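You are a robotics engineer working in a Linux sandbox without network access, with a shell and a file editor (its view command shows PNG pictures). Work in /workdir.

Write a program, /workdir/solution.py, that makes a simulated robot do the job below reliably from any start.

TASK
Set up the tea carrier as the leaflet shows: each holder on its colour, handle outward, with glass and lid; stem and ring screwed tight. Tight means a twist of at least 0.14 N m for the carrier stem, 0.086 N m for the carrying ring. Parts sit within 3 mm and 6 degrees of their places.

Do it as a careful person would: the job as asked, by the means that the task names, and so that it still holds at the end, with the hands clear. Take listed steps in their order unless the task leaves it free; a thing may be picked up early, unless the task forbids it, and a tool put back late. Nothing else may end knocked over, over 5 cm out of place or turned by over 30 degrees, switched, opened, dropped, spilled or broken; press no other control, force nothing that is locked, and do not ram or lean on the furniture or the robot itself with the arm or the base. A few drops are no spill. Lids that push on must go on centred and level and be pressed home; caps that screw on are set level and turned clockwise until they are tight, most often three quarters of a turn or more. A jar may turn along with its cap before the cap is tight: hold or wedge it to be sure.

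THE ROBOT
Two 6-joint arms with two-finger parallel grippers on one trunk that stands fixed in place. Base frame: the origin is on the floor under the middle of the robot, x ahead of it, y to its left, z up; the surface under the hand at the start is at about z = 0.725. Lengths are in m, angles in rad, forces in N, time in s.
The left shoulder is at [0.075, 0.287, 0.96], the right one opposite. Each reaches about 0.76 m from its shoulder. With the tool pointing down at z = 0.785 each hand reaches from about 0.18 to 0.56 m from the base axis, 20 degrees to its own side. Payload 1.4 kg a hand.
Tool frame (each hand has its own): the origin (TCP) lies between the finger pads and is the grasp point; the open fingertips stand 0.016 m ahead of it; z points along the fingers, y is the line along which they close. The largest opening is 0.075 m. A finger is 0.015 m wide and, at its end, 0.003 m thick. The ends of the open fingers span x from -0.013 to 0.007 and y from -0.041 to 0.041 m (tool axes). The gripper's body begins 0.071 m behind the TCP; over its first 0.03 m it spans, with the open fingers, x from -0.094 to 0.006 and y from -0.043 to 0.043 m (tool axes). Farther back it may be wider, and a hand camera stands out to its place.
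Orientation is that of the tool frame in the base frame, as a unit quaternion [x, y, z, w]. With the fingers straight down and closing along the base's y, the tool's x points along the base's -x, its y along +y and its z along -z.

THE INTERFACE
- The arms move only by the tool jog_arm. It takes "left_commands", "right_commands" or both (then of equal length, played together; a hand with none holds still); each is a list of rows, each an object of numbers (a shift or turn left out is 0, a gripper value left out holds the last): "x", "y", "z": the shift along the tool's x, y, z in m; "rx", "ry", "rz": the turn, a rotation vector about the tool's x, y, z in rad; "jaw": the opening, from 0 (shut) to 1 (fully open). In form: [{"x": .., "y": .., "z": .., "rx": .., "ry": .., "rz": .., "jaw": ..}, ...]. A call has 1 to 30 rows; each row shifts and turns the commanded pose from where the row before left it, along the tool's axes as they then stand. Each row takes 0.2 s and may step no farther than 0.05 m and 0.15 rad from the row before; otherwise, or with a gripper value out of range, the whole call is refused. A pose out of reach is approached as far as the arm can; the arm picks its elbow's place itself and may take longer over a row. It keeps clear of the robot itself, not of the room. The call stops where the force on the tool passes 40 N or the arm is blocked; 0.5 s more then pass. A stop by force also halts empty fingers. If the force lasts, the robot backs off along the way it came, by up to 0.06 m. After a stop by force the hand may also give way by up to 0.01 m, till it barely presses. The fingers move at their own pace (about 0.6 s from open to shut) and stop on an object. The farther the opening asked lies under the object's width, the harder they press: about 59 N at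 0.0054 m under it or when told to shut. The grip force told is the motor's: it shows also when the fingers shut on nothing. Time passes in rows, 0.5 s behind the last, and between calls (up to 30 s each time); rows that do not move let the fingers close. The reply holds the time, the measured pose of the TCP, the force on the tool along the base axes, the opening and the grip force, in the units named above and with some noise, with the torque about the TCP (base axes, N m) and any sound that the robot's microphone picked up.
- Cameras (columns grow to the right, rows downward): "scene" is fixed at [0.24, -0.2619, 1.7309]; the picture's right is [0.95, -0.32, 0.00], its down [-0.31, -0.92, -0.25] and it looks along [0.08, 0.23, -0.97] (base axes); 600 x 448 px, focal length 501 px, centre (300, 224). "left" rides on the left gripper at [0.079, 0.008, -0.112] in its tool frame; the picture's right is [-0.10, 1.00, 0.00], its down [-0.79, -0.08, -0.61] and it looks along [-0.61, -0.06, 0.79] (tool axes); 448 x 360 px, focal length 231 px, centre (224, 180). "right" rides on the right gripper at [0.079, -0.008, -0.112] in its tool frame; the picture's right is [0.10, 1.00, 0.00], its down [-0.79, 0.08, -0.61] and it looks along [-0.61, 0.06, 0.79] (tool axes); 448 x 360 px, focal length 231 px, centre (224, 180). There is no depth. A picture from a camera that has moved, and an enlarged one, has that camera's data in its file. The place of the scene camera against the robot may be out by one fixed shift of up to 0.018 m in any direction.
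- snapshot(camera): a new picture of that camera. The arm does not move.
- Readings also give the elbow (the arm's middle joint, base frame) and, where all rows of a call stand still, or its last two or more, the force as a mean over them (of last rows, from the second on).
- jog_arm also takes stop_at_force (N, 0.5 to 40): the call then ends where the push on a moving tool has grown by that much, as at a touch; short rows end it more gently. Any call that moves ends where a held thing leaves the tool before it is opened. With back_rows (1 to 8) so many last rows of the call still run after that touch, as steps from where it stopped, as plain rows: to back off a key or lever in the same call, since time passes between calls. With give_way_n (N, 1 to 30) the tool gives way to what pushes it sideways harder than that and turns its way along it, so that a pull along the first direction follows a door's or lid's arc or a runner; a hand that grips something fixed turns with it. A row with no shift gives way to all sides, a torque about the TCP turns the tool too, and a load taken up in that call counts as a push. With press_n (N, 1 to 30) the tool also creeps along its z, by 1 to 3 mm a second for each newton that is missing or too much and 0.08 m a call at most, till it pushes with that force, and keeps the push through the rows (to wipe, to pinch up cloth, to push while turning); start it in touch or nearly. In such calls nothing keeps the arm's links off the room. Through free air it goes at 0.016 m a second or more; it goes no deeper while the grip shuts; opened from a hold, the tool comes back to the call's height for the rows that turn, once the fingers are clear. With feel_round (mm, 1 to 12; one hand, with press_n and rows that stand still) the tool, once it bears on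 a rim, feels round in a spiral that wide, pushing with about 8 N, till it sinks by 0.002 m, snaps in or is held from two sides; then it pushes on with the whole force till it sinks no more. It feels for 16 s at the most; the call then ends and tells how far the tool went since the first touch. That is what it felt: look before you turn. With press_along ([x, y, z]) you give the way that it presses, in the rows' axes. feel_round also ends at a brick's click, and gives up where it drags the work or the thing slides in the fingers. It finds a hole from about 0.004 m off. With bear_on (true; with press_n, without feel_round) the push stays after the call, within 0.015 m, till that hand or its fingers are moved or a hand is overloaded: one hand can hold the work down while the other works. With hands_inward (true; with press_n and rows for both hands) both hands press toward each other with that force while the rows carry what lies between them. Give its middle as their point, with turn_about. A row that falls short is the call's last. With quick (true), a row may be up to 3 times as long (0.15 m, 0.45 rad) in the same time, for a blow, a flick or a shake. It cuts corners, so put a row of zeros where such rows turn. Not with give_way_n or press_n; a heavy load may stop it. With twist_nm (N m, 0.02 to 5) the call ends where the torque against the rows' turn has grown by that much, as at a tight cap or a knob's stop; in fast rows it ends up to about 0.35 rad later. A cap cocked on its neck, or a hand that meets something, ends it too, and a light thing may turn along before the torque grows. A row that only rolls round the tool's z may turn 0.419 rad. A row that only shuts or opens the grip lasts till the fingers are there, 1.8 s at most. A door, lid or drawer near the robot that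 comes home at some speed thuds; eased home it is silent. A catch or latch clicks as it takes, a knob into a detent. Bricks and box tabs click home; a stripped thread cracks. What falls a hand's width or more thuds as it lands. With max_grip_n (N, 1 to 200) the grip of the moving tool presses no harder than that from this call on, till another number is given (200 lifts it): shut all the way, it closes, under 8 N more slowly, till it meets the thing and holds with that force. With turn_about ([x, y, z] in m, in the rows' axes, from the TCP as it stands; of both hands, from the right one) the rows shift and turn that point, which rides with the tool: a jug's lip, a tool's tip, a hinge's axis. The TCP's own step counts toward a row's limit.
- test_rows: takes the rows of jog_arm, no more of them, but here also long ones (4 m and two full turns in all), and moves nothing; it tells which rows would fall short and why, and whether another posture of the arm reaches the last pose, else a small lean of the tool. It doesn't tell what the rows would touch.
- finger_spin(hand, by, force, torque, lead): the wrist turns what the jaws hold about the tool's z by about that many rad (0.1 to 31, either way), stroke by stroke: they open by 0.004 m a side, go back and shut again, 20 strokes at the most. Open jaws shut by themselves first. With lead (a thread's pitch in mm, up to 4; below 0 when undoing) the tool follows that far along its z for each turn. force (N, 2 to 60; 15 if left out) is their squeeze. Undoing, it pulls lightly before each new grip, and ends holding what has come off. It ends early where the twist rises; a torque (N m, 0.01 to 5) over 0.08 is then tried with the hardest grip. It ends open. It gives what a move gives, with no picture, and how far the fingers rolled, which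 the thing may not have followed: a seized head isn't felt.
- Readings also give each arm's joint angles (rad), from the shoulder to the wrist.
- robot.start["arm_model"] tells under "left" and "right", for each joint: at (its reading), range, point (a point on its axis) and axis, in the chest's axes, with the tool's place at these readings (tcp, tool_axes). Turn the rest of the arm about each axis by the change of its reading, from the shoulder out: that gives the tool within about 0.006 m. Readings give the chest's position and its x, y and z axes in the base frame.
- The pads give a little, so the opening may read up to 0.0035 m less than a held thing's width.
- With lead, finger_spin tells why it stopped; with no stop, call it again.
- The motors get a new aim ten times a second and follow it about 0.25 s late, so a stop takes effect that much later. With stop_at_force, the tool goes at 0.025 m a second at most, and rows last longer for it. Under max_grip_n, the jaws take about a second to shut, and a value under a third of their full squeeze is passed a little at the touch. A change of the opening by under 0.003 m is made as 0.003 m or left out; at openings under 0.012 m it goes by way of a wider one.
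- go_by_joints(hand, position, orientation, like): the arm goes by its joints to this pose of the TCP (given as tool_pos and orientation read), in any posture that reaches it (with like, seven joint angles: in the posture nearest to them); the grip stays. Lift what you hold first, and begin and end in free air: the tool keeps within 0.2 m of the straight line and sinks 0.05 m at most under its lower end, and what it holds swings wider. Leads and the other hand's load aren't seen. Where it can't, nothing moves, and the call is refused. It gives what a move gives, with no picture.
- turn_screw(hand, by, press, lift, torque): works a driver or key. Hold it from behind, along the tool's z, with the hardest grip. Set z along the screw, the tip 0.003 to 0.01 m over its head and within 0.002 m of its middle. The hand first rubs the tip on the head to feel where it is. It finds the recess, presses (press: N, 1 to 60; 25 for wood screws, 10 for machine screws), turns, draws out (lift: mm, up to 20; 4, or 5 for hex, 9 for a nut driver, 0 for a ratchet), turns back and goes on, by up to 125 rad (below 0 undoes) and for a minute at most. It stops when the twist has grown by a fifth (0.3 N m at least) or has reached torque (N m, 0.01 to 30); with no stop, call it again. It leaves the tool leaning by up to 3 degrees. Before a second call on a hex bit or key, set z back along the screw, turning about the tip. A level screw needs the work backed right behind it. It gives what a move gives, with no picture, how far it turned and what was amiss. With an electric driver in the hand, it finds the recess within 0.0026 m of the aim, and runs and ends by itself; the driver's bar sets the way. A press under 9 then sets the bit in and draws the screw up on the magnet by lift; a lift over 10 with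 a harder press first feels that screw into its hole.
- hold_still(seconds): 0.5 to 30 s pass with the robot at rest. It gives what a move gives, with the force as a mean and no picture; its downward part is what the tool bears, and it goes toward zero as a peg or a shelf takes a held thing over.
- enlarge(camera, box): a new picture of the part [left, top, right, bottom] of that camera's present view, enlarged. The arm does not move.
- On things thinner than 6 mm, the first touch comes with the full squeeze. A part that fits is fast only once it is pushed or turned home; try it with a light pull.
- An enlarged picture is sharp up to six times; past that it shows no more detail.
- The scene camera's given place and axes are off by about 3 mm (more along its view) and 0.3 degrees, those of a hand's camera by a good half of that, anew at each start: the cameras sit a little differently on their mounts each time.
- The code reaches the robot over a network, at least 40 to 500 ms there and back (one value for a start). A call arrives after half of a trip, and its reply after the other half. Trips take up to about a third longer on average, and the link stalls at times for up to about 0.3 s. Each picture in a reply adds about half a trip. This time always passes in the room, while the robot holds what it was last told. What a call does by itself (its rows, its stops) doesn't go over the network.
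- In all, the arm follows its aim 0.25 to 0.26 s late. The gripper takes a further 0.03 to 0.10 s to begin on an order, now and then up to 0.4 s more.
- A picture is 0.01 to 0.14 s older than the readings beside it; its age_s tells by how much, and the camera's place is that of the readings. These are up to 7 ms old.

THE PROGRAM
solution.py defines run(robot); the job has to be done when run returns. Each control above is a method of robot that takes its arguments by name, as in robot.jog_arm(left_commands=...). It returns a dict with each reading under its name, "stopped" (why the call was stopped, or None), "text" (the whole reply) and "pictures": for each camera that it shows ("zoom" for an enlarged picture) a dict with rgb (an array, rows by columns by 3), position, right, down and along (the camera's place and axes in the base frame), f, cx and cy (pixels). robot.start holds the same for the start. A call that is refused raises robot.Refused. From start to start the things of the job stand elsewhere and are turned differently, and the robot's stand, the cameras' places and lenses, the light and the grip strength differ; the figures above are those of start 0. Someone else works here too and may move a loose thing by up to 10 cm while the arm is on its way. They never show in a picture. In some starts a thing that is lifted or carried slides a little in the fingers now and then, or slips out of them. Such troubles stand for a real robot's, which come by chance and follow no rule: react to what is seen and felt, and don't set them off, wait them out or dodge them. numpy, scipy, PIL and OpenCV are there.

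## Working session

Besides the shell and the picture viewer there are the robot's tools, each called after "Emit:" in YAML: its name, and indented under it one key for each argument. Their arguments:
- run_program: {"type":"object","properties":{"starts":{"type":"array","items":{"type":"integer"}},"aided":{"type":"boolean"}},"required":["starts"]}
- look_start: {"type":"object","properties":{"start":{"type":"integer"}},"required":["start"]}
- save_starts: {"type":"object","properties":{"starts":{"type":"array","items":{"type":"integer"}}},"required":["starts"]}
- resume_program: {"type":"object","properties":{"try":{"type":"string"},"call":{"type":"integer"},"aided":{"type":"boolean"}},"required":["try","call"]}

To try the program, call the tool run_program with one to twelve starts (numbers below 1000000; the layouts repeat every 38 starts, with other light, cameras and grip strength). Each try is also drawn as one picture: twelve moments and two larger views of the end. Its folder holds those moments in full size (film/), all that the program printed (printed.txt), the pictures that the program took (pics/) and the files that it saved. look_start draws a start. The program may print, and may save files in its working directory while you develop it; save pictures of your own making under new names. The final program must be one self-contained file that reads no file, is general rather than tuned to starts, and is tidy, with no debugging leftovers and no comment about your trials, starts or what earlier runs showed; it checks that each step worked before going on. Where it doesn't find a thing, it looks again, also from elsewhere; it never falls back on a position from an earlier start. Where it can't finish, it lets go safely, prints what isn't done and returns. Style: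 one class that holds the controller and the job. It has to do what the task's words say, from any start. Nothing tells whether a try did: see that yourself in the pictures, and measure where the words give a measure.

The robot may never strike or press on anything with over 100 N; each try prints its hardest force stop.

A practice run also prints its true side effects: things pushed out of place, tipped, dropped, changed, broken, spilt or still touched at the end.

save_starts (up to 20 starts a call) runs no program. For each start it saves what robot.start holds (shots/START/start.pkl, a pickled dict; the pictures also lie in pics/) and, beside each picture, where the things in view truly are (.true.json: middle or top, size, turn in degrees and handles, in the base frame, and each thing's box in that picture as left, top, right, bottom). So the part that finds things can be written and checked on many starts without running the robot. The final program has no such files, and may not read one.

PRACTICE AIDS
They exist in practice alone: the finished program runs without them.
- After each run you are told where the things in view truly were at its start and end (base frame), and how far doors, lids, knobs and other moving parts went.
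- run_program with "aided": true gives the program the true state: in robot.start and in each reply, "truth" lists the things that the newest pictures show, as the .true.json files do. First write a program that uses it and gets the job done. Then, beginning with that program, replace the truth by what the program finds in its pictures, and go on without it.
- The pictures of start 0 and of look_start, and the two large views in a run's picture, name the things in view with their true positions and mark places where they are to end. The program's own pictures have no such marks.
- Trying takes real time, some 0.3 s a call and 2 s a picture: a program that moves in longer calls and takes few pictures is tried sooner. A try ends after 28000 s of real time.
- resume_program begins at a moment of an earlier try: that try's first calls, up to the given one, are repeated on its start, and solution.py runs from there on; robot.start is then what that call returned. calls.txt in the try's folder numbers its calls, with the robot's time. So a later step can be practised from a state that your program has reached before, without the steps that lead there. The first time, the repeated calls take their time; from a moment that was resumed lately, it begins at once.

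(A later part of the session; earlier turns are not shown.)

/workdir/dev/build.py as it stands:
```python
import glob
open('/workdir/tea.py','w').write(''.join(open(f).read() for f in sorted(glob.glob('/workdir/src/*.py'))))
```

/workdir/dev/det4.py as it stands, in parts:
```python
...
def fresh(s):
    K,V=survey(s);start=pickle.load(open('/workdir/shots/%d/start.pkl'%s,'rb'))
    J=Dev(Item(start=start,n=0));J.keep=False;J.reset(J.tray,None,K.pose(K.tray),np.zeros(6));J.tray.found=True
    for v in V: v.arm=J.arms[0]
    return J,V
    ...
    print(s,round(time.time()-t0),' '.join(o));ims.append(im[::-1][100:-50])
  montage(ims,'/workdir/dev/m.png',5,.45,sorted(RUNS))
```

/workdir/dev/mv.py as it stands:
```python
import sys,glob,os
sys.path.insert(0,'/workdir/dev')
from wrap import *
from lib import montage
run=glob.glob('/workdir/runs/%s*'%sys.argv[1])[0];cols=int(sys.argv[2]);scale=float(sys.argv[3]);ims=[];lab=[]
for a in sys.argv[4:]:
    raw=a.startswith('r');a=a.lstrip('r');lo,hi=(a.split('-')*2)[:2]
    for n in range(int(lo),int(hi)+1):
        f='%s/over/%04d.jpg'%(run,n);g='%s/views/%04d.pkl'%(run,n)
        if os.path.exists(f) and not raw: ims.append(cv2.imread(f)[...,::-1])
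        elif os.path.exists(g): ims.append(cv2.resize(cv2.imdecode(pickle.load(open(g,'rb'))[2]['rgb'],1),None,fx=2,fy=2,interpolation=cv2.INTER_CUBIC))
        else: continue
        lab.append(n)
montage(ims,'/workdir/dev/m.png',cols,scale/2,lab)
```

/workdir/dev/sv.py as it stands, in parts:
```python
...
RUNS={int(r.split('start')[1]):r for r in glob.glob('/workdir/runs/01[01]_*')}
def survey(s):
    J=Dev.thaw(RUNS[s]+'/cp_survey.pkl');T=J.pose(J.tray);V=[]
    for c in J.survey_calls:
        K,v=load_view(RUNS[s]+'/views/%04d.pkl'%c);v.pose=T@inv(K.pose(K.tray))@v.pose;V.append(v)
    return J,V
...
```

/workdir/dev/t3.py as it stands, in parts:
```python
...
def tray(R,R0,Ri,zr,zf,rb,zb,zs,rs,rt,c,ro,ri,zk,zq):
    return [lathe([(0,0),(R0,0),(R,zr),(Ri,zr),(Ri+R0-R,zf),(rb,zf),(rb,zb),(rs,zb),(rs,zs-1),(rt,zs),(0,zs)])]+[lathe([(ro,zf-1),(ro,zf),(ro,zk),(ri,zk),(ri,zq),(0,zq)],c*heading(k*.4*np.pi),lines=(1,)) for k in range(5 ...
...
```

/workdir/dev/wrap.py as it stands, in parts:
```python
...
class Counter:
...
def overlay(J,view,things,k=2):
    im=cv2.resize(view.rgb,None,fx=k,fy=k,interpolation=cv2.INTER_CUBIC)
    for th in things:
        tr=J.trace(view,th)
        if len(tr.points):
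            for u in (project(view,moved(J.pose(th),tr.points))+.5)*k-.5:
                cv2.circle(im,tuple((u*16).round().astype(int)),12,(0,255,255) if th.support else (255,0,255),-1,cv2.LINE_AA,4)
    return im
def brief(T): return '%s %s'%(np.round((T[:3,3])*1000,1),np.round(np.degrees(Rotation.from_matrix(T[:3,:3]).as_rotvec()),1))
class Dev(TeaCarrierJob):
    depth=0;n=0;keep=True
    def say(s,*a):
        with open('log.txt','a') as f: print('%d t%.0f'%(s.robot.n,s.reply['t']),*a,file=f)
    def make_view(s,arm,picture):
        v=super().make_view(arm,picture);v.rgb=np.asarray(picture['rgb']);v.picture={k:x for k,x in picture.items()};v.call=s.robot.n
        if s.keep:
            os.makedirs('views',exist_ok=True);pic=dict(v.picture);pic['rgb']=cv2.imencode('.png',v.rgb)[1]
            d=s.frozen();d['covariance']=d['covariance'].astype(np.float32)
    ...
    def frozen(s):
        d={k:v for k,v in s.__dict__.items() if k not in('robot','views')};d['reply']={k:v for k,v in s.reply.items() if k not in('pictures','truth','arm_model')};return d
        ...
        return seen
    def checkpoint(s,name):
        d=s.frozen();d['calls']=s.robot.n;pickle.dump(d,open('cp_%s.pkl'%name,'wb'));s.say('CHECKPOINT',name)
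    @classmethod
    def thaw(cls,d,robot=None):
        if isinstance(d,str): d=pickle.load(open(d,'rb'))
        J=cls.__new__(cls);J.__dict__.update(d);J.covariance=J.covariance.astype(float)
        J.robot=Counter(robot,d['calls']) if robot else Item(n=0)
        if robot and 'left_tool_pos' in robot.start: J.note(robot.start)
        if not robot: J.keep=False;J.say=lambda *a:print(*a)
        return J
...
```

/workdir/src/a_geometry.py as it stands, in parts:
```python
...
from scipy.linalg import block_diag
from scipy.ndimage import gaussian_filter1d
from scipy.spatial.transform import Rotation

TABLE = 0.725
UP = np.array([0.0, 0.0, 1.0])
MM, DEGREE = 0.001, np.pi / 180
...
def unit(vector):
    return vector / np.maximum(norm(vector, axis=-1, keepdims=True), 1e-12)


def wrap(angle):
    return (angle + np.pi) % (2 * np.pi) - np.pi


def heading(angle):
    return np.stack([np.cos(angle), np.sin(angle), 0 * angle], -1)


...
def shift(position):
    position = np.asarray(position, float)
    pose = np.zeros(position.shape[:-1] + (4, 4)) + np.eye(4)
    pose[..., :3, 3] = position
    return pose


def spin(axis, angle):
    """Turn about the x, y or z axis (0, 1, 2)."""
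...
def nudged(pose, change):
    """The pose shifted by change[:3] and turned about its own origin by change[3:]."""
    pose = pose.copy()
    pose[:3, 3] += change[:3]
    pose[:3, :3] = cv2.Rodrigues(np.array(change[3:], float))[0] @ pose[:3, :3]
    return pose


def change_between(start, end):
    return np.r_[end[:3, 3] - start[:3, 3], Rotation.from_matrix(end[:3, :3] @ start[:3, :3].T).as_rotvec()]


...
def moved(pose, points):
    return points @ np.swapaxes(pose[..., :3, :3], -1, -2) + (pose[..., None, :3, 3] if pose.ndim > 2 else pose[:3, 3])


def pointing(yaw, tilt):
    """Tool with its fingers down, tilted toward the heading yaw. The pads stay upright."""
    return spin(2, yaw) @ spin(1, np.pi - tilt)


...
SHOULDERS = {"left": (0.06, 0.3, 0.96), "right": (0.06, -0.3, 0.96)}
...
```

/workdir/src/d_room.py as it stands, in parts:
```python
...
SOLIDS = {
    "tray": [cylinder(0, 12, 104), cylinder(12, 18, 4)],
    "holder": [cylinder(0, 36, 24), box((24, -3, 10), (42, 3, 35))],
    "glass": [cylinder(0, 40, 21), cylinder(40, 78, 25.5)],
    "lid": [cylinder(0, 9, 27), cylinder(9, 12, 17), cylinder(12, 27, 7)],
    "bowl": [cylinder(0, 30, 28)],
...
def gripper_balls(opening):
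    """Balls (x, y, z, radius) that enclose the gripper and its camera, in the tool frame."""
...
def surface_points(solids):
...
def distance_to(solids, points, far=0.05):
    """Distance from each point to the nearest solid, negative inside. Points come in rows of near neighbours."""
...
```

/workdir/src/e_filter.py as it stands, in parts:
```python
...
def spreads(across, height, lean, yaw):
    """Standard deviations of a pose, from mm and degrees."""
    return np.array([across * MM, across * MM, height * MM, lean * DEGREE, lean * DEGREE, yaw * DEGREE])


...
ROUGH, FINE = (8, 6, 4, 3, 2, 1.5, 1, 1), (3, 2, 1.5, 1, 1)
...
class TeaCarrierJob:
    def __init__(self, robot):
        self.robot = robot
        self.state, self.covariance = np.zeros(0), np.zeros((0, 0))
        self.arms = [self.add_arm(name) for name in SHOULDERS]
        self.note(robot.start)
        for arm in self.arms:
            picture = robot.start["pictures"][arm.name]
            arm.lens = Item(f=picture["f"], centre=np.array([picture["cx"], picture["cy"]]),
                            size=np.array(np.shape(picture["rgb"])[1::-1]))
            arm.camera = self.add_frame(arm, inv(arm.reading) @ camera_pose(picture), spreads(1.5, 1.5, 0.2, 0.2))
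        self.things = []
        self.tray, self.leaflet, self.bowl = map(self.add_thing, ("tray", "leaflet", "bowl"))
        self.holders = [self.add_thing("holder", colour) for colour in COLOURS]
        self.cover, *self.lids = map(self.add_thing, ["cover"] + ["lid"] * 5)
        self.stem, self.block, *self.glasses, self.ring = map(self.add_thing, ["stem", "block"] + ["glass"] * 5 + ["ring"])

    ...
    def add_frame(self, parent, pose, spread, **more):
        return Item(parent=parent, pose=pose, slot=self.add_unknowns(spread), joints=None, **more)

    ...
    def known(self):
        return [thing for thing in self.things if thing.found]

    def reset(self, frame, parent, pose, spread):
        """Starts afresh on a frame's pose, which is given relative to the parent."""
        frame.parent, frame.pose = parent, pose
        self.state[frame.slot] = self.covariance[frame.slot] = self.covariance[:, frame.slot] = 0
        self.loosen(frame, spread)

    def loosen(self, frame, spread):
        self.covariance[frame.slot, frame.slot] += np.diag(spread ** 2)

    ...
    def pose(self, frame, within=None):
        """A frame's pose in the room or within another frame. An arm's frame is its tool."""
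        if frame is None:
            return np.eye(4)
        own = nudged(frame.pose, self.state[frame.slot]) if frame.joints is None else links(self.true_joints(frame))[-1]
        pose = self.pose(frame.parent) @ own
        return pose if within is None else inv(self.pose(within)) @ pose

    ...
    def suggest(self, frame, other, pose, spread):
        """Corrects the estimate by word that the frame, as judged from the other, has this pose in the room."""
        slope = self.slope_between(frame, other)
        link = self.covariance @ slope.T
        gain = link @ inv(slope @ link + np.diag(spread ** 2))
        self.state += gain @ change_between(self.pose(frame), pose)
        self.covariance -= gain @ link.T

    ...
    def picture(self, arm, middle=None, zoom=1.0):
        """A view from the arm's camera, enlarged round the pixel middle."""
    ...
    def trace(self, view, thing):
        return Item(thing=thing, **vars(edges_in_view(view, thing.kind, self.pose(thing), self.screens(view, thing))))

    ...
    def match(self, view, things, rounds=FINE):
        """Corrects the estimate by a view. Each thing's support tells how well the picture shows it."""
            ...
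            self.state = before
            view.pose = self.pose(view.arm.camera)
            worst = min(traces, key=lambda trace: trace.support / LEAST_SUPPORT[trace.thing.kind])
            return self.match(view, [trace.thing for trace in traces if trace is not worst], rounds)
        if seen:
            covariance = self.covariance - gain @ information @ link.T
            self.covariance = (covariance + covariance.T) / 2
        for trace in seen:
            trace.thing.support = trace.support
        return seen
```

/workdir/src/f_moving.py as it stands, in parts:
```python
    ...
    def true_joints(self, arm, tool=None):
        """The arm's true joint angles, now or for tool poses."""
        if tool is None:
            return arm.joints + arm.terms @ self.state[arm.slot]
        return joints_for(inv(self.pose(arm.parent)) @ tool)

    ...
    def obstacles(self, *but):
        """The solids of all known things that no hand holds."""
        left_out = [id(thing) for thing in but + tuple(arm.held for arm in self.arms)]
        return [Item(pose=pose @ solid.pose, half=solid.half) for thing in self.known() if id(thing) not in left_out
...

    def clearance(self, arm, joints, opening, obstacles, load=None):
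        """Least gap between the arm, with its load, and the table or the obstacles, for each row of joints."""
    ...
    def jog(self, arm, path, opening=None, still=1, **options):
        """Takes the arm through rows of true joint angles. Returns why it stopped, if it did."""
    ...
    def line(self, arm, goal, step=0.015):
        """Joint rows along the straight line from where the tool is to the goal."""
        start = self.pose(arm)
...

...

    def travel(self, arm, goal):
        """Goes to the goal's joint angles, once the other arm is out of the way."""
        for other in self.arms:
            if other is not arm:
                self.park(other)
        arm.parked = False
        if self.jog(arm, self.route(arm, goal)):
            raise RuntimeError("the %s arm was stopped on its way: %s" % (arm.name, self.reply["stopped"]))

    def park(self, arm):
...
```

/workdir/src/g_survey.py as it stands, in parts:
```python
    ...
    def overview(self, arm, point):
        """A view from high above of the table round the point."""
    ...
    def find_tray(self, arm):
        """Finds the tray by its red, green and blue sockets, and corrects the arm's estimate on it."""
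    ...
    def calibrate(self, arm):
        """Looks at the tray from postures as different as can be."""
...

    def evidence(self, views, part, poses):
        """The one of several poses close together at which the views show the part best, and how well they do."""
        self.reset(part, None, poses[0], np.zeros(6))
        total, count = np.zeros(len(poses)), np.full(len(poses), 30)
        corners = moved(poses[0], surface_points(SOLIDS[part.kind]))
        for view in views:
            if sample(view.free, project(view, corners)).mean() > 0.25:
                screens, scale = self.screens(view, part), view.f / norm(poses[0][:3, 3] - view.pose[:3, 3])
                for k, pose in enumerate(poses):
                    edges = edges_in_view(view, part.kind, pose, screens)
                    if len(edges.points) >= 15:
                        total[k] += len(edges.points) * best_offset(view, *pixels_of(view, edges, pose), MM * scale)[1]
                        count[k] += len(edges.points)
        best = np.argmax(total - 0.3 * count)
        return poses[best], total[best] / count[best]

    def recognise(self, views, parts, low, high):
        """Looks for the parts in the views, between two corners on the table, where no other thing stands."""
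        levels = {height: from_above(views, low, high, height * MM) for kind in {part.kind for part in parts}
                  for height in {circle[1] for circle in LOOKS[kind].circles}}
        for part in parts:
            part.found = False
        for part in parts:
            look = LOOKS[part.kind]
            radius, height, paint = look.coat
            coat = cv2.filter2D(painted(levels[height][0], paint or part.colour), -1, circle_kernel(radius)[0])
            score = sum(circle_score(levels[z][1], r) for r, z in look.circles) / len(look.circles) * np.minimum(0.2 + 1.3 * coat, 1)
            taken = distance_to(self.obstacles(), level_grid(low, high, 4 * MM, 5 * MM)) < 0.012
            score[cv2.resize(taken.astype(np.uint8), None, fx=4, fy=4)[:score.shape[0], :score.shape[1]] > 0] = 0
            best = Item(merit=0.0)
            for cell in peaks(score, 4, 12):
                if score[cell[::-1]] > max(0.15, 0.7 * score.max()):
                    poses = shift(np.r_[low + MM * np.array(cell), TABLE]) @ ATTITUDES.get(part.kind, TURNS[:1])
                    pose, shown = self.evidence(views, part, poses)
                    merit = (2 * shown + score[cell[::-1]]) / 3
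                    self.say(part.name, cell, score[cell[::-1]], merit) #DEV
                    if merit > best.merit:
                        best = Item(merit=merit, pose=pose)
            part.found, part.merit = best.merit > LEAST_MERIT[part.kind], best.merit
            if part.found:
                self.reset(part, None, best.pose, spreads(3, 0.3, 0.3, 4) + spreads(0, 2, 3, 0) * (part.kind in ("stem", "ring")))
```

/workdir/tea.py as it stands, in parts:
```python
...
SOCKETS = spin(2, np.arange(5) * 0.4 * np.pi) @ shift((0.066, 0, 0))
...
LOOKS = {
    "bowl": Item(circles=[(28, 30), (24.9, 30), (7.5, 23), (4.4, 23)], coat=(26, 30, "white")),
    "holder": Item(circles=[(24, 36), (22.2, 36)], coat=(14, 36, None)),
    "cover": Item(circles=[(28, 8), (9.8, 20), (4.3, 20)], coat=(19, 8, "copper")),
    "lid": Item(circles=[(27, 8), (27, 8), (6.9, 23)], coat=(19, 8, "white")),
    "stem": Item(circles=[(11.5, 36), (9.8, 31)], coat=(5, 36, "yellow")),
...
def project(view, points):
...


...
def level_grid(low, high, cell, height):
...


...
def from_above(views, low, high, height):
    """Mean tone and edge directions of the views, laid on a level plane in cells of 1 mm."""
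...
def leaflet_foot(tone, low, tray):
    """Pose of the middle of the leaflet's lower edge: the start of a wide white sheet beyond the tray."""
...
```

```bash
cd /workdir; cat >> src/d_room.py <<'E'


# ---------------------------------------------------------------- grasps

YAWS, TILTS = np.arange(0, 360, 10) * DEGREE, np.arange(-35, 56, 5) * DEGREE
TURNED = np.add.outer(range(len(YAWS)), range(len(YAWS))) % len(YAWS)
RISE = 0.045


def grip_for(kind, tips, width, widest, depth):
    """The grasps of an upright part, by yaw and tilt. In mm: how high over its foot the fingertips reach down,
    its width there and at most above, and how deep it sinks into its place."""
    bite = MM * np.c_[-3 + 7 * np.clip(TILTS / 0.8, -1, 1), 0 * TILTS, 12 + 0 * TILTS]
    poses = pointing(*np.meshgrid(YAWS, TILTS, indexing="ij")) @ shift(-bite)
    lowest = moved(poses, MM * np.array([(7, 0, 16), (-13, 0, 16)]))[..., 2].min(-1)
    poses[..., 2, 3] += tips * MM - lowest
    balls = np.vstack([gripper_balls((widest + more) * MM) for more in (6, 16)])
    gaps = (distance_to(SOLIDS[kind], moved(poses, balls[:, :3])) - balls[:, 3]).min(-1)
    return Item(poses=poses, costs=np.where(gaps > 2 * MM, (TILTS / 0.6) ** 2, np.inf), height=(tips + 8) * MM, width=width * MM,
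                wide=(widest + 16) * MM, loose=(widest + 8) * MM, depth=depth * MM)


GRIPS = {kind: grip_for(kind, *sizes) for kind, sizes in {
    "holder": (15, 48, 48, 8), "glass": (54, 47, 51, 34), "lid": (15.5, 14, 14, 6.5), "stem": (101, 29, 29, 9.5),
    "bowl": (8, 56, 56, 56), "cover": (10.5, 20, 20, 31)}.items()}
E
python - <<'E'
def sub(f,a,b):
    s=open(f).read(); assert s.count(a)==1,(f,a,s.count(a)); open(f,'w').write(s.replace(a,b))
sub('src/e_filter.py','''spreads(1.5, 1.5, 0.2, 0.2))
''','''spreads(1.5, 1.5, 0.2, 0.2))
            arm.grip = self.add_frame(arm, np.eye(4), np.zeros(6))
''')
sub('src/e_filter.py','''            trace.thing.support = trace.support
        return seen
''','''            trace.thing.support = trace.support
        return seen

    def follow(self, view, things, frame, spread):
        """Matches things that ride on a frame which may have shifted by about spread. Returns whether any shows."""
        state, covariance, outcomes = self.state, self.covariance, []
        for share, rounds in ((0, FINE), (1, ROUGH)):
            self.state, self.covariance = state.copy(), covariance.copy()
            self.loosen(frame, share * spread)
            view.pose = self.pose(view.arm.camera)
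            seen = self.match(view, things, rounds)
            outcomes.append(Item(worth=sum(trace.support * len(trace.points) for trace in seen) * (1 - 0.12 * share),
                                 state=self.state, covariance=self.covariance, supports=[thing.support for thing in things]))
        best = max(outcomes, key=lambda outcome: outcome.worth)
        self.state, self.covariance = best.state, best.covariance
        view.pose = self.pose(view.arm.camera)
        for thing, support in zip(things, best.supports):
            thing.support = support
        return best.worth > 0
''')
sub('src/f_moving.py','''    def travel(self, arm, goal):
        """Goes to the goal's joint angles, once the other arm is out of the way."""
''','''    def travel(self, arm, goal, opening=0.0):
        """Goes to the goal's joint angles, once the other arm is out of the way. An empty hand opens that far."""
''')
sub('src/f_moving.py','''        arm.parked = False
''','''        arm.parked = False
        if not arm.held and abs(arm.opening - opening) > 3 * MM:
            self.jog(arm, [], opening)
''')
sub('src/g_survey.py','''    def evidence(self''','''    def survey(self, parts):
        """Looks over the whole table for the parts."""
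        views = []
        for arm in self.arms:
            for k, y in enumerate(np.sign(SHOULDERS[arm.name][1]) * np.array([0.085, 0.285, 0.485])):
                views += [self.overview(arm, np.array([x, y, TABLE])) for x in (0.22, 0.39, 0.56, 0.73)[::(-1) ** k]]
        views, low, high = [view for view in views if view], np.array([0.1, -0.6]), np.array([0.86, 0.6])
        if not self.leaflet.found:
            foot = leaflet_foot(from_above(views, low, high, 0)[0], low, self.pose(self.tray)[:3, 3])
            if foot is not None:
                self.leaflet.pose, self.leaflet.found = foot, True
        self.recognise(views, parts, low, high)

    def evidence(self''')
sub('src/g_survey.py','''(part.kind in ("stem", "ring")))
''','''(part.kind in ("stem", "ring")))
                self.footings.append(best.pose[:2, 3])
                if part is self.stem:
                    self.block.pose, self.block.found = shift(np.r_[moved(best.pose, 0.03 * UP)[:2], TABLE]), True
''')
sub('src/e_filter.py','        self.things = []\n','        self.things, self.footings = [], []\n')
sub('src/a_geometry.py','from scipy.ndimage import gaussian_filter1d\n','from scipy.spatial import Delaunay\n')
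E
cat > src/h_handling.py <<'E'

    # ------------------------------------------------------------ planning grasps

    def grasp_costs(self, arm, part, pose, opening, top):
        """How awkward each grasp is from the part's pose up to top; inf where the arm can't reach or has no room."""
        joints = self.true_joints(arm, shift(np.outer([0, top / 2, top], UP))[:, None, None] @ pose @ GRIPS[part.kind].poses)
        slack = self.slack(arm, joints).min(0)
        gap = np.zeros(slack.shape)
        if (slack > 0).any():
            gap[slack > 0] = self.clearance(arm, joints[:, slack > 0].reshape(-1, 6), opening, self.obstacles(part)).reshape(3, -1).min(0)
        cost = (np.maximum(0.015 - gap, 0) / 0.005) ** 2 + (np.maximum(0.2 - slack, 0) / 0.1) ** 2
        return np.where(gap > 3 * MM, cost + joints[0, ..., 4] ** 2 + 0.2 * joints[0, ..., 5] ** 2, np.inf)

    def free_spots(self, part):
        """Places on the table, between those where things have stood, with room for the part."""
        grid = level_grid((0.25, -0.4), (0.58, 0.41), 0.035, 0).reshape(-1, 3)
        grid = grid[Delaunay(self.footings).find_simplex(grid[:, :2]) >= 0]
        room = distance_to(self.obstacles(part), grid[:, None] + np.outer([0.01, 0.04], UP)).min(1)
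        return shift(grid[(room > 0.05) & (norm(grid - self.pose(part)[:3, 3], axis=1) > 0.04)])

    def plan(self, part, goal):
        """The part's next move: to the goal if one grasp serves at both ends, else to a free spot that leads on."""
        grip = GRIPS[part.kind]
        picks = [self.grasp_costs(arm, part, self.pose(part), grip.wide, RISE) + grip.costs for arm in self.arms]
        places = [self.grasp_costs(arm, part, goal, grip.loose, max(grip.depth + 0.02, RISE)) for arm in self.arms]
        moves = []

        def consider(stop, costs, onward):
            for arm, pick, place in zip(self.arms, picks, costs):
                total = pick + place[TURNED] + onward[:, None, None]
                turn, yaw, tilt = np.unravel_index(total.argmin(), total.shape)
                moves.append(Item(cost=total.min(), arm=arm, grasp=grip.poses[yaw, tilt], final=stop is goal,
                                  turn=spin(2, YAWS[turn]), stop=stop))

        consider(goal, places, np.where((YAWS > 0) & (part.kind == "holder"), np.inf, 0))
        if min(move.cost for move in moves) > 9 and part is not self.stem:
            ends = [grip.costs + (place if part.kind == "holder" else place.min(0)) for place in places]
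            for spot in self.free_spots(part):
                costs = [self.grasp_costs(arm, part, spot, grip.wide, RISE) for arm in self.arms]
                consider(spot, costs, 4 + np.min([(cost[TURNED] + end).min((1, 2)) for cost, end in zip(costs, ends)], 0))
        return min(moves, key=lambda move: move.cost)

    # ------------------------------------------------------------ picking and placing

    def settle(self, arm, frame, goal, near=0.4 * MM):
        """Brings the tool or its load down to a pose in free air. Each step makes up for what the last fell short."""
        for _ in range(14):
            miss = change_between(self.pose(frame), goal)
            self.say("  miss", miss * [1e3, 1e3, 1e3, 57, 57, 57]) #DEV
            if norm(miss[:2]) < near and -0.8 * MM < miss[2] < 2 * MM and norm(miss[3:]) < DEGREE:
                return
            above = -miss[2] if 0 < miss[2] < 2 * MM else max(-0.35 * miss[2] - MM, 0)
            self.jog(arm, self.line(arm, shift(above * UP) @ goal @ self.pose(arm, frame)))
        if norm(miss[:3]) > 4 * MM:
            raise RuntimeError("the %s hand does not get to its place" % arm.name)

    def lower(self, arm, part, goal, steer=True):
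        """Lowers a part in short steps until it bears. Returns how far over the goal it then is."""
        lag = 0.0
        while lag < 2.5 * MM:
            now = self.pose(part)
            over = now[2, 3] - goal[2, 3]
            if over < -4 * MM:
                break
            step = np.clip(over / 3, 2.5 * MM, 6 * MM)
            self.jog(arm, self.line(arm, (shift((over - step) * UP) @ goal if steer else shift(-step * UP) @ now) @ self.pose(arm, part)))
            lag = 0.8 * lag + step - (now - self.pose(part))[2, 3]
            self.say("  lower", change_between(self.pose(part), goal) * [1e3, 1e3, 1e3, 57, 57, 57], round(lag * 1e3, 1), self.reply[arm.name + "_wrist_force"]) #DEV
        return (self.pose(part) - goal)[2, 3]

    def rise(self, arm, height, axis=UP):
        if self.jog(arm, self.line(arm, shift(height * axis) @ self.pose(arm))):
            raise RuntimeError("the %s hand was stopped as it rose: %s" % (arm.name, self.reply["stopped"]))

    def view_of(self, arm, *things, more=()):
        """A view that shows the things, and more points, as large as can be."""
        points = np.vstack([moved(self.pose(thing), surface_points(SOLIDS[thing.kind])) for thing in things] + list(more))
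        pixels = project(Item(pose=self.pose(arm.camera), f=arm.lens.f, centre=arm.lens.centre), points)
        zoom = min((arm.lens.size / (np.ptp(pixels, axis=0) + 24)).min(), 4)
        return self.picture(arm, (pixels.min(0) + pixels.max(0)) / 2, zoom)

    def watch(self, arm, part):
        """Looks at a part that stands on its own."""
        if not self.follow(self.view_of(arm, part), [part], part, spreads(6, 0, 0, 10)):
            raise RuntimeError("the %s is not where it was" % part.name)

    def watch_load(self, arm, view):
        if not self.follow(view, [arm.held], arm.grip, np.r_[3 * MM, 0, 3 * MM, 0.02, 0.1, 0.02]):
            raise RuntimeError("the %s does not show in the hand" % arm.held.name)

    def watch_tray(self, view):
        things = [thing for thing in self.known() if self.tray in (thing, thing.parent)]
        if not self.follow(view, things, self.tray, spreads(5, 0, 0, 3)):
            raise RuntimeError("the tray is not where it was")

    def grasp(self, arm, part, force=25):
        """Shuts the fingers on a part, which from then on rides on the hand."""
        grip, standing = GRIPS[part.kind], self.pose(part)
        self.jog(arm, [], 0.0, max_grip_n=force)
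        self.say("  opening", arm.opening, self.reply[arm.name + "_grip_force"]) #DEV
        if not -4.5 * MM < arm.opening - grip.width < 3 * MM:
            raise RuntimeError("the fingers missed the %s" % part.name)
        between = inv(self.pose(arm)) @ standing @ shift(grip.height * UP)
        axis = between[:3, 2]
        between = nudged(between, np.r_[0, -between[1, 3], 0, np.cross(axis, unit(axis * [1, 0, 1]))])
        self.reset(arm.grip, arm, between, np.r_[2 * MM, 0.2 * MM, 2 * MM, 0.012, 0.05, 0.012])
        self.reset(part, arm.grip, shift(-grip.height * UP), spreads(0, 0, 0, 3))
        self.suggest(part, None, standing, spreads(3, 0.3, 2, 10))
        arm.held = part

    def release(self, arm, parent):
        """Opens the fingers. The part from then on rides on the parent."""
        part, arm.held = arm.held, None
        self.reset(part, parent, self.pose(part, parent), spreads(1, 1, 1.5, 2))
        self.jog(arm, [], GRIPS[part.kind].loose)

    def pick(self, arm, part, grasp):
        self.travel(arm, self.true_joints(arm, self.pose(part) @ shift(RISE * UP) @ grasp), GRIPS[part.kind].wide)
        self.watch(arm, part)
        self.settle(arm, arm, self.pose(part) @ grasp, MM)
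        self.watch(arm, part)
        self.grasp(arm, part)
        self.rise(arm, RISE, self.pose(part)[:3, 2])
        self.watch_load(arm, self.view_of(arm, part))

    def bring(self, arm, part, seat):
        """Takes the held part to just over the way into its seat, a pose on the tray."""
        depth = GRIPS[part.kind].depth
        self.travel(arm, self.true_joints(arm, self.pose(self.tray) @ shift((depth + 0.02) * UP) @ seat @ self.pose(arm, part)))
        for height in (8 * MM, 2.5 * MM):
            around = moved(self.pose(self.tray) @ seat, 0.04 * heading(YAWS) + (depth - 0.015) * UP)
            view = self.view_of(arm, part, more=[around])
            self.watch_load(arm, view)
            self.watch_tray(view)
            self.settle(arm, part, self.pose(self.tray) @ shift((depth + height) * UP) @ seat)

    def put(self, part, seat):
        """Puts a part on its seat, a pose on the tray."""
        while True:
            move = self.plan(part, self.pose(self.tray) @ seat)
            self.say("PLAN", part.name, move.arm.name, move.cost, move.final, np.degrees(np.arccos(-move.grasp[2, 2]))) #DEV
            if move.cost == np.inf:
                raise RuntimeError("no hand can bring the %s to its place" % part.name)
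            arm = move.arm
            self.pick(arm, part, move.grasp)
            if move.final:
                self.bring(arm, part, seat @ move.turn)
                over = self.lower(arm, part, self.pose(self.tray) @ seat @ move.turn, part.kind not in ("bowl", "cover"))
                self.release(arm, self.tray)
                self.rise(arm, RISE)
                self.watch_tray(self.view_of(arm, part))
                self.say("PLACED", part.name, over, brief(inv(seat @ move.turn) @ self.pose(part, self.tray))) #DEV
                return
            stop = move.stop @ move.turn
            self.travel(arm, self.true_joints(arm, shift(0.025 * UP) @ stop @ self.pose(arm, part)))
            self.settle(arm, part, shift(6 * MM * UP) @ stop, MM)
            self.lower(arm, part, stop)
            self.release(arm, None)
            self.reset(part, None, shift(np.r_[self.pose(part)[:2, 3], TABLE]) @ move.turn, spreads(2, 0.3, 0.3, 4))
            self.rise(arm, RISE)
            self.watch(arm, part)
E
python - <<'E'
def sub(f,a,b):
    s=open(f).read(); assert s.count(a)==1,(f,a,s.count(a)); open(f,'w').write(s.replace(a,b))
sub('/workdir/dev/wrap.py','class Dev(','tea.brief=brief\nclass Dev(')
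sub('/workdir/dev/wrap.py','''    def checkpoint(''','''    def follow(s,view,things,frame,spread):
        pre=[s.pose(t,view.arm.camera) for t in things];s.depth=1;log=[];m=s.match
        def spy(*a,**k):
            s.depth+=1;r=m(*a,**k);s.depth-=1
            if s.depth==1: log.append(round(sum(t.support*len(t.points) for t in r)))
            return r
        s.match=spy;t0=time.time()
        try: seen=super().follow(view,things,frame,spread)
        finally: s.depth=0;del s.match
        s.say('follow',view.call,log,'%.1fs'%(time.time()-t0),' '.join('%s:%.2f %s'%(t.kind,t.support,np.round(view.pose[:3,:3]@(s.pose(t,view.arm.camera)-p)[:3,3]*1000,1)) for t,p in zip(things,pre) if t.support or len(things)==1))
        if s.keep:
            view.drawn=getattr(view,'drawn',[])+list(things)
            os.makedirs('over',exist_ok=True);im=overlay(s,view,view.drawn);cv2.imwrite('over/%04d.jpg'%view.call,im[...,::-1],[1,85])
        return seen
    def checkpoint(''')
sub('/workdir/dev/wrap.py',"d['calls']=s.robot.n;","d['calls']=s.robot.n;")
E
python dev/build.py
cat > solution.py <<'E'
import sys
sys.path.insert(0,'/workdir/dev')
from wrap import *
def run(robot):
    J=Dev(Counter(robot));t0=time.time()
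    try:
        for arm in J.arms:
            J.find_tray(arm);J.calibrate(arm)
        J.survey([t for t in J.things if t.kind in LOOKS])
        J.checkpoint('survey')
        for holder,socket in zip(J.holders,SOCKETS):
            J.put(holder,socket@shift(4.3*MM*UP))
        J.checkpoint('holders')
    except Exception: J.say(traceback.format_exc());print(traceback.format_exc()[-300:])
    print(time.time()-t0,J.robot.n)
E
cat > dev/plan1.py <<'E'
from det4 import *
import os
for s in sorted(RUNS):
    f='/tmp/scene%d.pkl'%s
    J,V=fresh(s);J.say=lambda *a:0
    K=survey(s)[0]
    for a,b in zip(J.arms,K.arms):
        J.state[a.slot]=K.state[b.slot];J.state[a.parent.slot]=K.state[b.parent.slot]
    tone=from_above(V,low,high,0)[0];J.leaflet.pose=leaflet_foot(tone,low,J.pose(J.tray)[:3,3]);J.leaflet.found=True
    J.recognise(V,[t for t in J.things if t.kind in LOOKS],low,high);del J.say
    d=J.frozen();d['calls']=0;pickle.dump(d,open(f,'wb'))
E
cat > dev/plan2.py <<'E'
from sv import *
for f in sorted(glob.glob('/tmp/scene*.pkl')):
    J=Dev.thaw(f);T=J.pose(J.tray);o=[];t0=time.time()
    jobs=[(h,S@shift(4.3*MM*UP)) for h,S in zip(J.holders,SOCKETS)]+[(h,S@shift(6.3*MM*UP)) for h,S in zip(J.glasses,SOCKETS)]+[(h,S@shift(78.1*MM*UP)) for h,S in zip(J.lids,SOCKETS)]+[(J.stem,shift(8.2*MM*UP)),(J.bowl,shift(.1252*UP)),(J.cover,shift(.1504*UP))]
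    for p,seat in jobs:
        t=''
        for k in range(3):
            m=J.plan(p,T@seat);t+='%s%.0f/%.0f'%(m.arm.name[0],np.degrees(np.arctan2(m.grasp[:2,2]@np.cross(m.grasp[:3,1],UP)[:2],-m.grasp[2,2])),m.cost)+('' if m.final else '>')
            J.reset(p,None,m.stop@m.turn,np.zeros(6))
            if m.final: break
        o.append(p.kind[0]+':'+t)
    print(f[10:-4],round(time.time()-t0),' '.join(o))
E
cd dev; python plan1.py; python plan2.py
```

```text
0 22 h:l5/3 h:l0/3 h:r0/2 h:l0/3 h:l0/3 g:r0/0 g:r15/0 g:r0/0 g:r0/0 g:r0/0 l:r5/1 l:r-10/1 l:r20/2 l:l5/1 l:l20/2 s:r0/0 b:l10/2 c:l10/4
1 13 h:l-5/3 h:l-5/3 h:r15/3 h:l10/3 h:l0/3 g:r0/0 g:r0/0 g:r15/0 g:r25/1 g:r15/0 l:r35/2 l:l40/3 l:l30/2 l:l30/2 l:r35/3 s:r20/0 b:l20/2 c:l30/5
11 14 h:l-5/3 h:l-5/3 h:r20/3 h:l10/3 h:l0/3 g:r0/0 g:r0/0 g:r10/0 g:r20/0 g:r30/1 l:l30/2 l:l30/2 l:r40/3 l:r25/2 l:r55/4 s:r10/0 b:l20/2 c:l45/6
12 33 h:l-10/3 h:l-35/inf h:l-20/7>l0/2 h:l0/3 h:l-5/2 g:r-20/1 g:r-5/0 g:r0/0 g:r5/0 g:r0/0 l:l5/1 l:l0/1 l:r5/1 l:r5/1 l:r5/1 s:r0/0 b:l25/2 c:l5/4
13 25 h:l0/2 h:l5/3 h:r0/2 h:r30/8>l0/3 h:l0/3 g:r0/0 g:r10/0 g:r0/0 g:r5/0 g:r50/2 l:r0/1 l:r10/1 l:l20/2 l:l30/2 l:l45/3 s:r0/0 b:l15/2 c:l15/4
14 17 h:r5/3 h:r0/3 h:r0/3 h:r20/3 h:l0/3 g:r0/0 g:r0/0 g:r0/0 g:r0/0 g:r35/1 l:r10/1 l:l25/2 l:r15/1 l:r15/1 l:r30/2 s:r0/0 b:l20/2 c:l30/5
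19 31 h:l0/3 h:l15/3 h:r15/3 h:l15/3 h:l0/3 g:r5/0 g:r5/0 g:r15/0 g:r25/1 g:r20/0 l:l35/2 l:r35/2 l:l45/3 l:l-35/inf l:r30/2 s:r20/0 b:l20/2 c:l25/5
2 16 h:l0/3 h:r0/3 h:r0/2 h:r25/3 h:l5/2 g:r0/0 g:r0/0 g:r5/0 g:r0/0 g:r45/2 l:r5/1 l:r20/2 l:r20/2 l:r15/2 l:l30/2 s:r5/0 b:l30/3 c:l35/5
7 24 h:l-10/3 h:l-20/7>r5/2 h:r0/2 h:r15/3 h:l0/2 g:r0/0 g:r0/0 g:r0/0 g:r0/0 g:r0/0 l:r5/1 l:r15/1 l:r10/1 l:l10/1 l:r0/1 s:r0/0 b:l15/2 c:l15/4
9 13 h:l-5/3 h:l0/3 h:l15/3 h:l5/2 h:l-5/3 g:r5/0 g:r5/0 g:r15/0 g:r30/1 g:r20/0 l:l30/2 l:l40/3 l:l40/3 l:r55/4 l:r35/2 s:r15/0 b:l15/2 c:l45/6
```

Emit:
run_program:
  starts: [0]

```text
start 0: the program ran to its end; ended at 198 s after 104 calls; force stops 0; side effects: tr holder red is still touched; picture: runs/012_start0/film.png
truly, at the start (base frame, m): tea carrier middle [0.353, -0.038, 0.734], turned -88.0 degrees; red glass holder middle [0.353, 0.121, 0.743], turned 10.0 degrees; small tea glass middle [0.27, -0.189, 0.764], turned 178.0 degrees; tea lid middle [0.532, 0.116, 0.738], turned -100.0 degrees; yellow glass holder middle [0.262, 0.233, 0.743], turned -62.0 degrees; small tea glass middle [0.37, -0.218, 0.764], turned -23.0 degrees; tea lid middle [0.55, 0.029, 0.738], turned -92.0 degrees; green glass holder middle [0.26, 0.137, 0.743], turned 39.0 degrees; small tea glass middle [0.555, -0.125, 0.764], turned -89.0 degrees; tea lid middle [0.559, -0.054, 0.738], turned -92.0 degrees; blue glass holder middle [0.447, 0.129, 0.743], turned 57.0 degrees; small tea glass middle [0.273, -0.349, 0.764], turned 144.0 degrees; tea lid middle [0.554, -0.231, 0.738], turned 62.0 degrees; white glass holder middle [0.354, 0.214, 0.743], turned 60.0 degrees; small tea glass middle [0.35, -0.295, 0.764],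 turned -90.0 degrees; tea lid middle [0.254, -0.263, 0.738], turned 2.0 degrees
truly, at the end (base frame, m): tea carrier middle [0.353, -0.038, 0.734], turned -88.0 degrees; red glass holder middle [0.281, -0.044, 0.781], turned 178.0 degrees; small tea glass middle [0.27, -0.189, 0.764], turned 178.0 degrees; tea lid middle [0.532, 0.116, 0.738], turned -100.0 degrees; yellow glass holder middle [0.262, 0.233, 0.743], turned -62.0 degrees; small tea glass middle [0.37, -0.218, 0.764], turned -23.0 degrees; tea lid middle [0.55, 0.029, 0.738], turned -92.0 degrees; green glass holder middle [0.26, 0.137, 0.743], turned 39.0 degrees; small tea glass middle [0.555, -0.125, 0.764], turned -89.0 degrees; tea lid middle [0.559, -0.054, 0.738], turned -92.0 degrees; blue glass holder middle [0.447, 0.129, 0.743], turned 57.0 degrees; small tea glass middle [0.273, -0.349, 0.764], turned 144.0 degrees; tea lid middle [0.554, -0.231, 0.738], turned 62.0 degrees; white glass holder middle [0.354, 0.214, 0.743], turned 60.0 degrees; small tea glass middle [0.35, -0.295, 0.764], turned -90.0 degrees; tea lid middle [0.254, -0.263, 0.738], turned 2.0 degrees
, line 1070, in watch_tray
    things = [thing for thing in self.known() if self.tray in (thing, thing.parent)]
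                                                 ^^^^^^^^^^^^^^^^^^^^^^^^^^^^^^^^^^
ValueError: The truth value of an array with more than one element is ambiguous. Use a.any() or a.all()

207.36192107200623 104
```

```bash
cd /workdir; cut -c1-200 runs/012_start0/log.txt | grep -v "np.float\|holder (\| lid (\|glass (" | tail -42 | head -36; python dev/mv.py 012 3 .55 85-104; tail -22 runs/012_start0/calls.txt | cut -c1-150
```

```text
19 t35 match 19 tray:0.73 [-0.1  0.4 -0.5]
23 t46 match 23 tray:0.71 [-0.4  1.6 -1.7]
25 t48 match 25 tray:0.67 [ 2.1  0.  -0.2]
27 t51 match 27 tray:0.68 [2.3 0.6 0.6]
29 t54 match 29 tray:0.65 [-0.9 -2.5 -2.4]
31 t59 match 31 tray:0.69 [-1.9  0.1  0.2]
34 t70 match 34 tray:0.69 [ 0.1 -1.9  0.5]
36 t74 match 36 tray:0.64 [-0.6  0.6  0.2]
38 t76 match 38 tray:0.68 [ 1. -0. -0.]
89 t155 bowl (370, 871) 0.9701377 0.9038712486105771
89 t155 bowl (147, 337) 0.704635 0.5974299094502279
89 t155 cover (457, 822) 0.45664674 0.6463447352205568
89 t155 cover (443, 825) 0.36890307 0.32920412665153104
89 t155 stem (333, 281) 0.5474424 0.6089602270315397
89 t155 ring (354, 374) 0.7200922 0.7315366326438056
89 t155 CHECKPOINT survey
89 t155 PLAN red holder left 3.1413753749477324 True 0.0
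93 t178 follow 93 [214, 227] 0.0s holder:0.49 [-0.   0.  -0.5]
93 t178   miss [ -0.37  -0.42 -48.99   0.28   0.25   0.69]
94 t180   miss [ -1.09  -0.14 -15.45   0.02   0.02   0.08]
95 t181   miss [-0.54 -0.15 -4.74 -0.09 -0.02  0.08]
96 t182   miss [-0.36  0.12 -1.34  0.01  0.03  0.08]
97 t183   miss [ 0.13  0.03  0.79 -0.09 -0.27 -0.27]
98 t183 follow 98 [211, 230] 0.0s holder:0.50 [-0.  -0.1 -0.5]
99 t185   opening 0.0465 23.2
101 t187 follow 101 [140, 149] 0.0s holder:0.55 [0.  0.8 0.2]
104 t198 follow 104 [136, 141] 0.0s holder:0.52 [0.1 0.1 0.1]
104 t198 Traceback (most recent call last):
  File "solution.py", line 12, in run
    J.put(holder,socket@shift(4.3*MM*UP))
    ~~~~~^^^^^^^^^^^^^^^^^^^^^^^^^^^^^^^^
  File "/workdir/tea.py", line 1125, in put
    self.bring(arm, part, seat @ move.turn)
    ~~~~~~~~~~^^^^^^^^^^^^^^^^^^^^^^^^^^^^^
  File "/workdir/tea.py", line 1112, in bring
    self.watch_tray(view)
83 148.8 s enlarge
84 151.0 s jog_arm
85 151.2 s enlarge
86 153.0 s jog_arm
87 153.1 s enlarge
88 155.1 s jog_arm
89 155.3 s enlarge
90 171.8 s jog_arm
91 173.1 s jog_arm
92 178.3 s jog_arm
93 178.5 s enlarge
94 180.2 s jog_arm
95 181.2 s jog_arm
96 182.3 s jog_arm
97 183.4 s jog_arm
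98 183.6 s enlarge
99 185.4 s jog_arm
100 186.9 s jog_arm
101 187.0 s enlarge
102 194.0 s jog_arm
103 197.5 s jog_arm
104 197.7 s enlarge
```

View /workdir/dev/m.png

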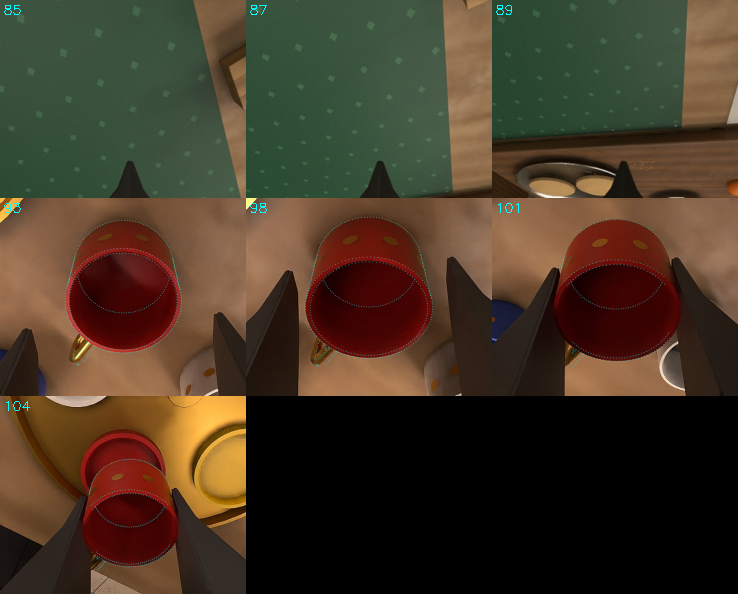

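```bash
cd /workdir; python - <<'E'
def sub(f,a,b):
    s=open(f).read(); assert s.count(a)==1,(f,a,s.count(a)); open(f,'w').write(s.replace(a,b))
sub('src/h_handling.py','if self.tray in (thing, thing.parent)]','if thing is self.tray or thing.parent is self.tray]')
sub('dev/wrap.py',"s.match=spy;t0=time.time()","s.match=spy;t0=time.process_time()")
sub('dev/wrap.py',"'%.1fs'%(time.time()-t0)","'%.1fs'%(time.process_time()-t0)")
E
python dev/build.py
cat > solution.py <<'E'
import sys
sys.path.insert(0,'/workdir/dev')
from wrap import *
def run(robot):
    J=Dev.thaw('/workdir/runs/012_start0/cp_survey.pkl',robot);t0=time.time()
    try:
        for holder,socket in zip(J.holders,SOCKETS):
            J.put(holder,socket@shift(4.3*MM*UP))
        J.checkpoint('holders')
        for holder,socket in zip(J.glasses,SOCKETS):
            J.put(holder,socket@shift(6.3*MM*UP))
        J.checkpoint('glasses')
        for holder,socket in zip(J.lids,SOCKETS):
            J.put(holder,socket@shift(78.1*MM*UP))
        J.checkpoint('lids')
    except Exception: J.say(traceback.format_exc());print(traceback.format_exc()[-300:])
    print(time.time()-t0,J.robot.n)
E
```

```text
(no output)
```

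Emit:
resume_program:
  try: "012_start0"
  call: 89

```text
start 0: the program ran to its end; ended at 713 s after 405 calls; force stops 0; side effects: none; picture: runs/013_start0/film.png
truly, at the start (base frame, m): tea carrier middle [0.353, -0.038, 0.734], turned -88.0 degrees; red glass holder middle [0.353, 0.121, 0.743], turned 10.0 degrees; small tea glass middle [0.27, -0.189, 0.764], turned 178.0 degrees; tea lid middle [0.532, 0.116, 0.738], turned -100.0 degrees; yellow glass holder middle [0.262, 0.233, 0.743], turned -62.0 degrees; small tea glass middle [0.37, -0.218, 0.764], turned -23.0 degrees; tea lid middle [0.55, 0.029, 0.738], turned -92.0 degrees; green glass holder middle [0.26, 0.137, 0.743], turned 39.0 degrees; small tea glass middle [0.555, -0.125, 0.764], turned -89.0 degrees; tea lid middle [0.559, -0.054, 0.738], turned -92.0 degrees; blue glass holder middle [0.447, 0.129, 0.743], turned 57.0 degrees; small tea glass middle [0.273, -0.349, 0.764], turned 144.0 degrees; tea lid middle [0.554, -0.231, 0.738], turned 62.0 degrees; white glass holder middle [0.354, 0.214, 0.743], turned 60.0 degrees; small tea glass middle [0.35, -0.295, 0.764], turned -90.0 degrees; tea lid middle [0.254, -0.263, 0.738], turned 2.0 degrees
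truly, at the end (base frame, m): tea carrier middle [0.353, -0.038, 0.734], turned -88.0 degrees; red glass holder middle [0.279, -0.041, 0.747], turned 179.0 degrees; small tea glass middle [0.33, 0.024, 0.772], turned -161.0 degrees; tea lid middle [0.532, 0.116, 0.738], turned -100.0 degrees; yellow glass holder middle [0.333, -0.11, 0.747], turned -105.0 degrees; small tea glass middle [0.336, -0.101, 0.772], turned -40.0 degrees; tea lid middle [0.55, 0.029, 0.738], turned -92.0 degrees; green glass holder middle [0.416, -0.079, 0.747], turned -35.0 degrees; small tea glass middle [0.401, 0.005, 0.775], turned -57.0 degrees; tea lid middle [0.559, -0.054, 0.738], turned -92.0 degrees; blue glass holder middle [0.412, 0.007, 0.751], turned 38.0 degrees; small tea glass middle [0.288, -0.041, 0.772], turned -153.0 degrees; tea lid middle [0.287, -0.042, 0.819], turned 84.0 degrees; white glass holder middle [0.328, 0.031, 0.747], turned 110.0 degrees; small tea glass middle [0.409, -0.074, 0.772], turned -99.0 degrees; tea lid middle [0.254, -0.263, 0.738], turned 2.0 degrees
):
  File "solution.py", line 14, in run
    J.put(holder,socket@shift(78.1*MM*UP))
    ~~~~~^^^^^^^^^^^^^^^^^^^^^^^^^^^^^^^^^
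  File "/workdir/tea.py", line 1121, in put
    raise RuntimeError("no hand can bring the %s to its place" % part.name)
RuntimeError: no hand can bring the lid to its place

672.4477248191833 494
```

```bash
cd /workdir; ls runs; grep -E "PLAN|PLACED|opening|CHECK" runs/013_start0/log.txt | cut -c1-170
```

```text
002_start1
003_start2
004_start2
005_start9
006_start10
007_start9
008_start10
009_start10
010_start0
011_start1
011_start11
011_start12
011_start13
011_start14
011_start19
011_start2
011_start7
011_start9
012_start0
013_start0
89 t155 PLAN red holder left 3.1413753749477324 True 0.0
99 t173   opening 0.0467 22.8
125 t208 PLACED red holder -0.0004317444075139232 [-0.1 -0.2 -0.4] [ 0.2  0.  -0.3]
125 t208 PLAN yellow holder left 2.6792736943873687 True 0.0
135 t222   opening 0.0473 22.9
168 t260 PLACED yellow holder 0.0007423058683835304 [-0.6 -0.2  0.5] [-0.  -0.2  0.2]
168 t260 PLAN green holder right 2.420067636630858 True 0.0
180 t287   opening 0.0467 22.8
203 t313 PLACED green holder 0.009689686781232831 [-1.3 -0.5  8.1] [ 0.5  0.5 -0.1]
203 t313 PLAN blue holder left 2.55701974887955 True 0.0
214 t336   opening 0.0473 22.3
246 t371 PLACED blue holder 0.012427059885444125 [ 0.9 -3.3 12.4] [-0.5 -0.1 -0.1]
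246 t371 PLAN white holder left 2.54021426968453 True 0.0
254 t384   opening 0.0471 23.0
285 t420 PLACED white holder -0.00043701317639177617 [-0.6 -0.1 -0.3] [-0.2  0.3 -0.1]
285 t420 CHECKPOINT holders
285 t420 PLAN glass right 0.0008687242893572395 True 0.0
294 t438   opening 0.0486 23.0
320 t468 PLACED glass 0.0012651308322995103 [ 0.6 -0.8  1.9] [-0.4 -0.4 -0.2]
320 t468 PLAN glass right 0.05087254400677261 True 0.0
330 t483   opening 0.0477 21.5
357 t513 PLACED glass 0.033830696670514526 [ 1.2  1.7 33.8] [ 0.2 -0.1 -0.1]
357 t513 PLAN glass right 0.1162091364271339 True 0.0
365 t527   opening 0.0479 22.2
381 t547 PLACED glass 0.033547182123961905 [ 0.4  1.5 33.5] [ 0.2 -0.  -0.1]
381 t547 PLAN glass right 2.2293465002194734 True 9.999999999999975
391 t563   opening 0.0492 22.4
420 t596 PLACED glass 0.018819302106303448 [-0.7  2.9 19.4] [-1.8 -0.6  0.3]
420 t596 PLAN glass left 0.2418032905451901 True 15.000000000000018
432 t623   opening 0.0486 21.3
457 t655 PLACED glass 0.03309504186013135 [ 1.  -3.4 33.1] [-0.7 -0.2 -0.1]
457 t655 CHECKPOINT glasses
457 t655 PLAN lid right 2.3781599354475387 True 4.999999999999992
472 t684   opening 0.0127 22.2
494 t712 PLACED lid 0.0017599929774668732 [-0.3 -0.4  1.7] [-0.   0.  -0.2]
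494 t712 PLAN lid left inf True 35.0
```

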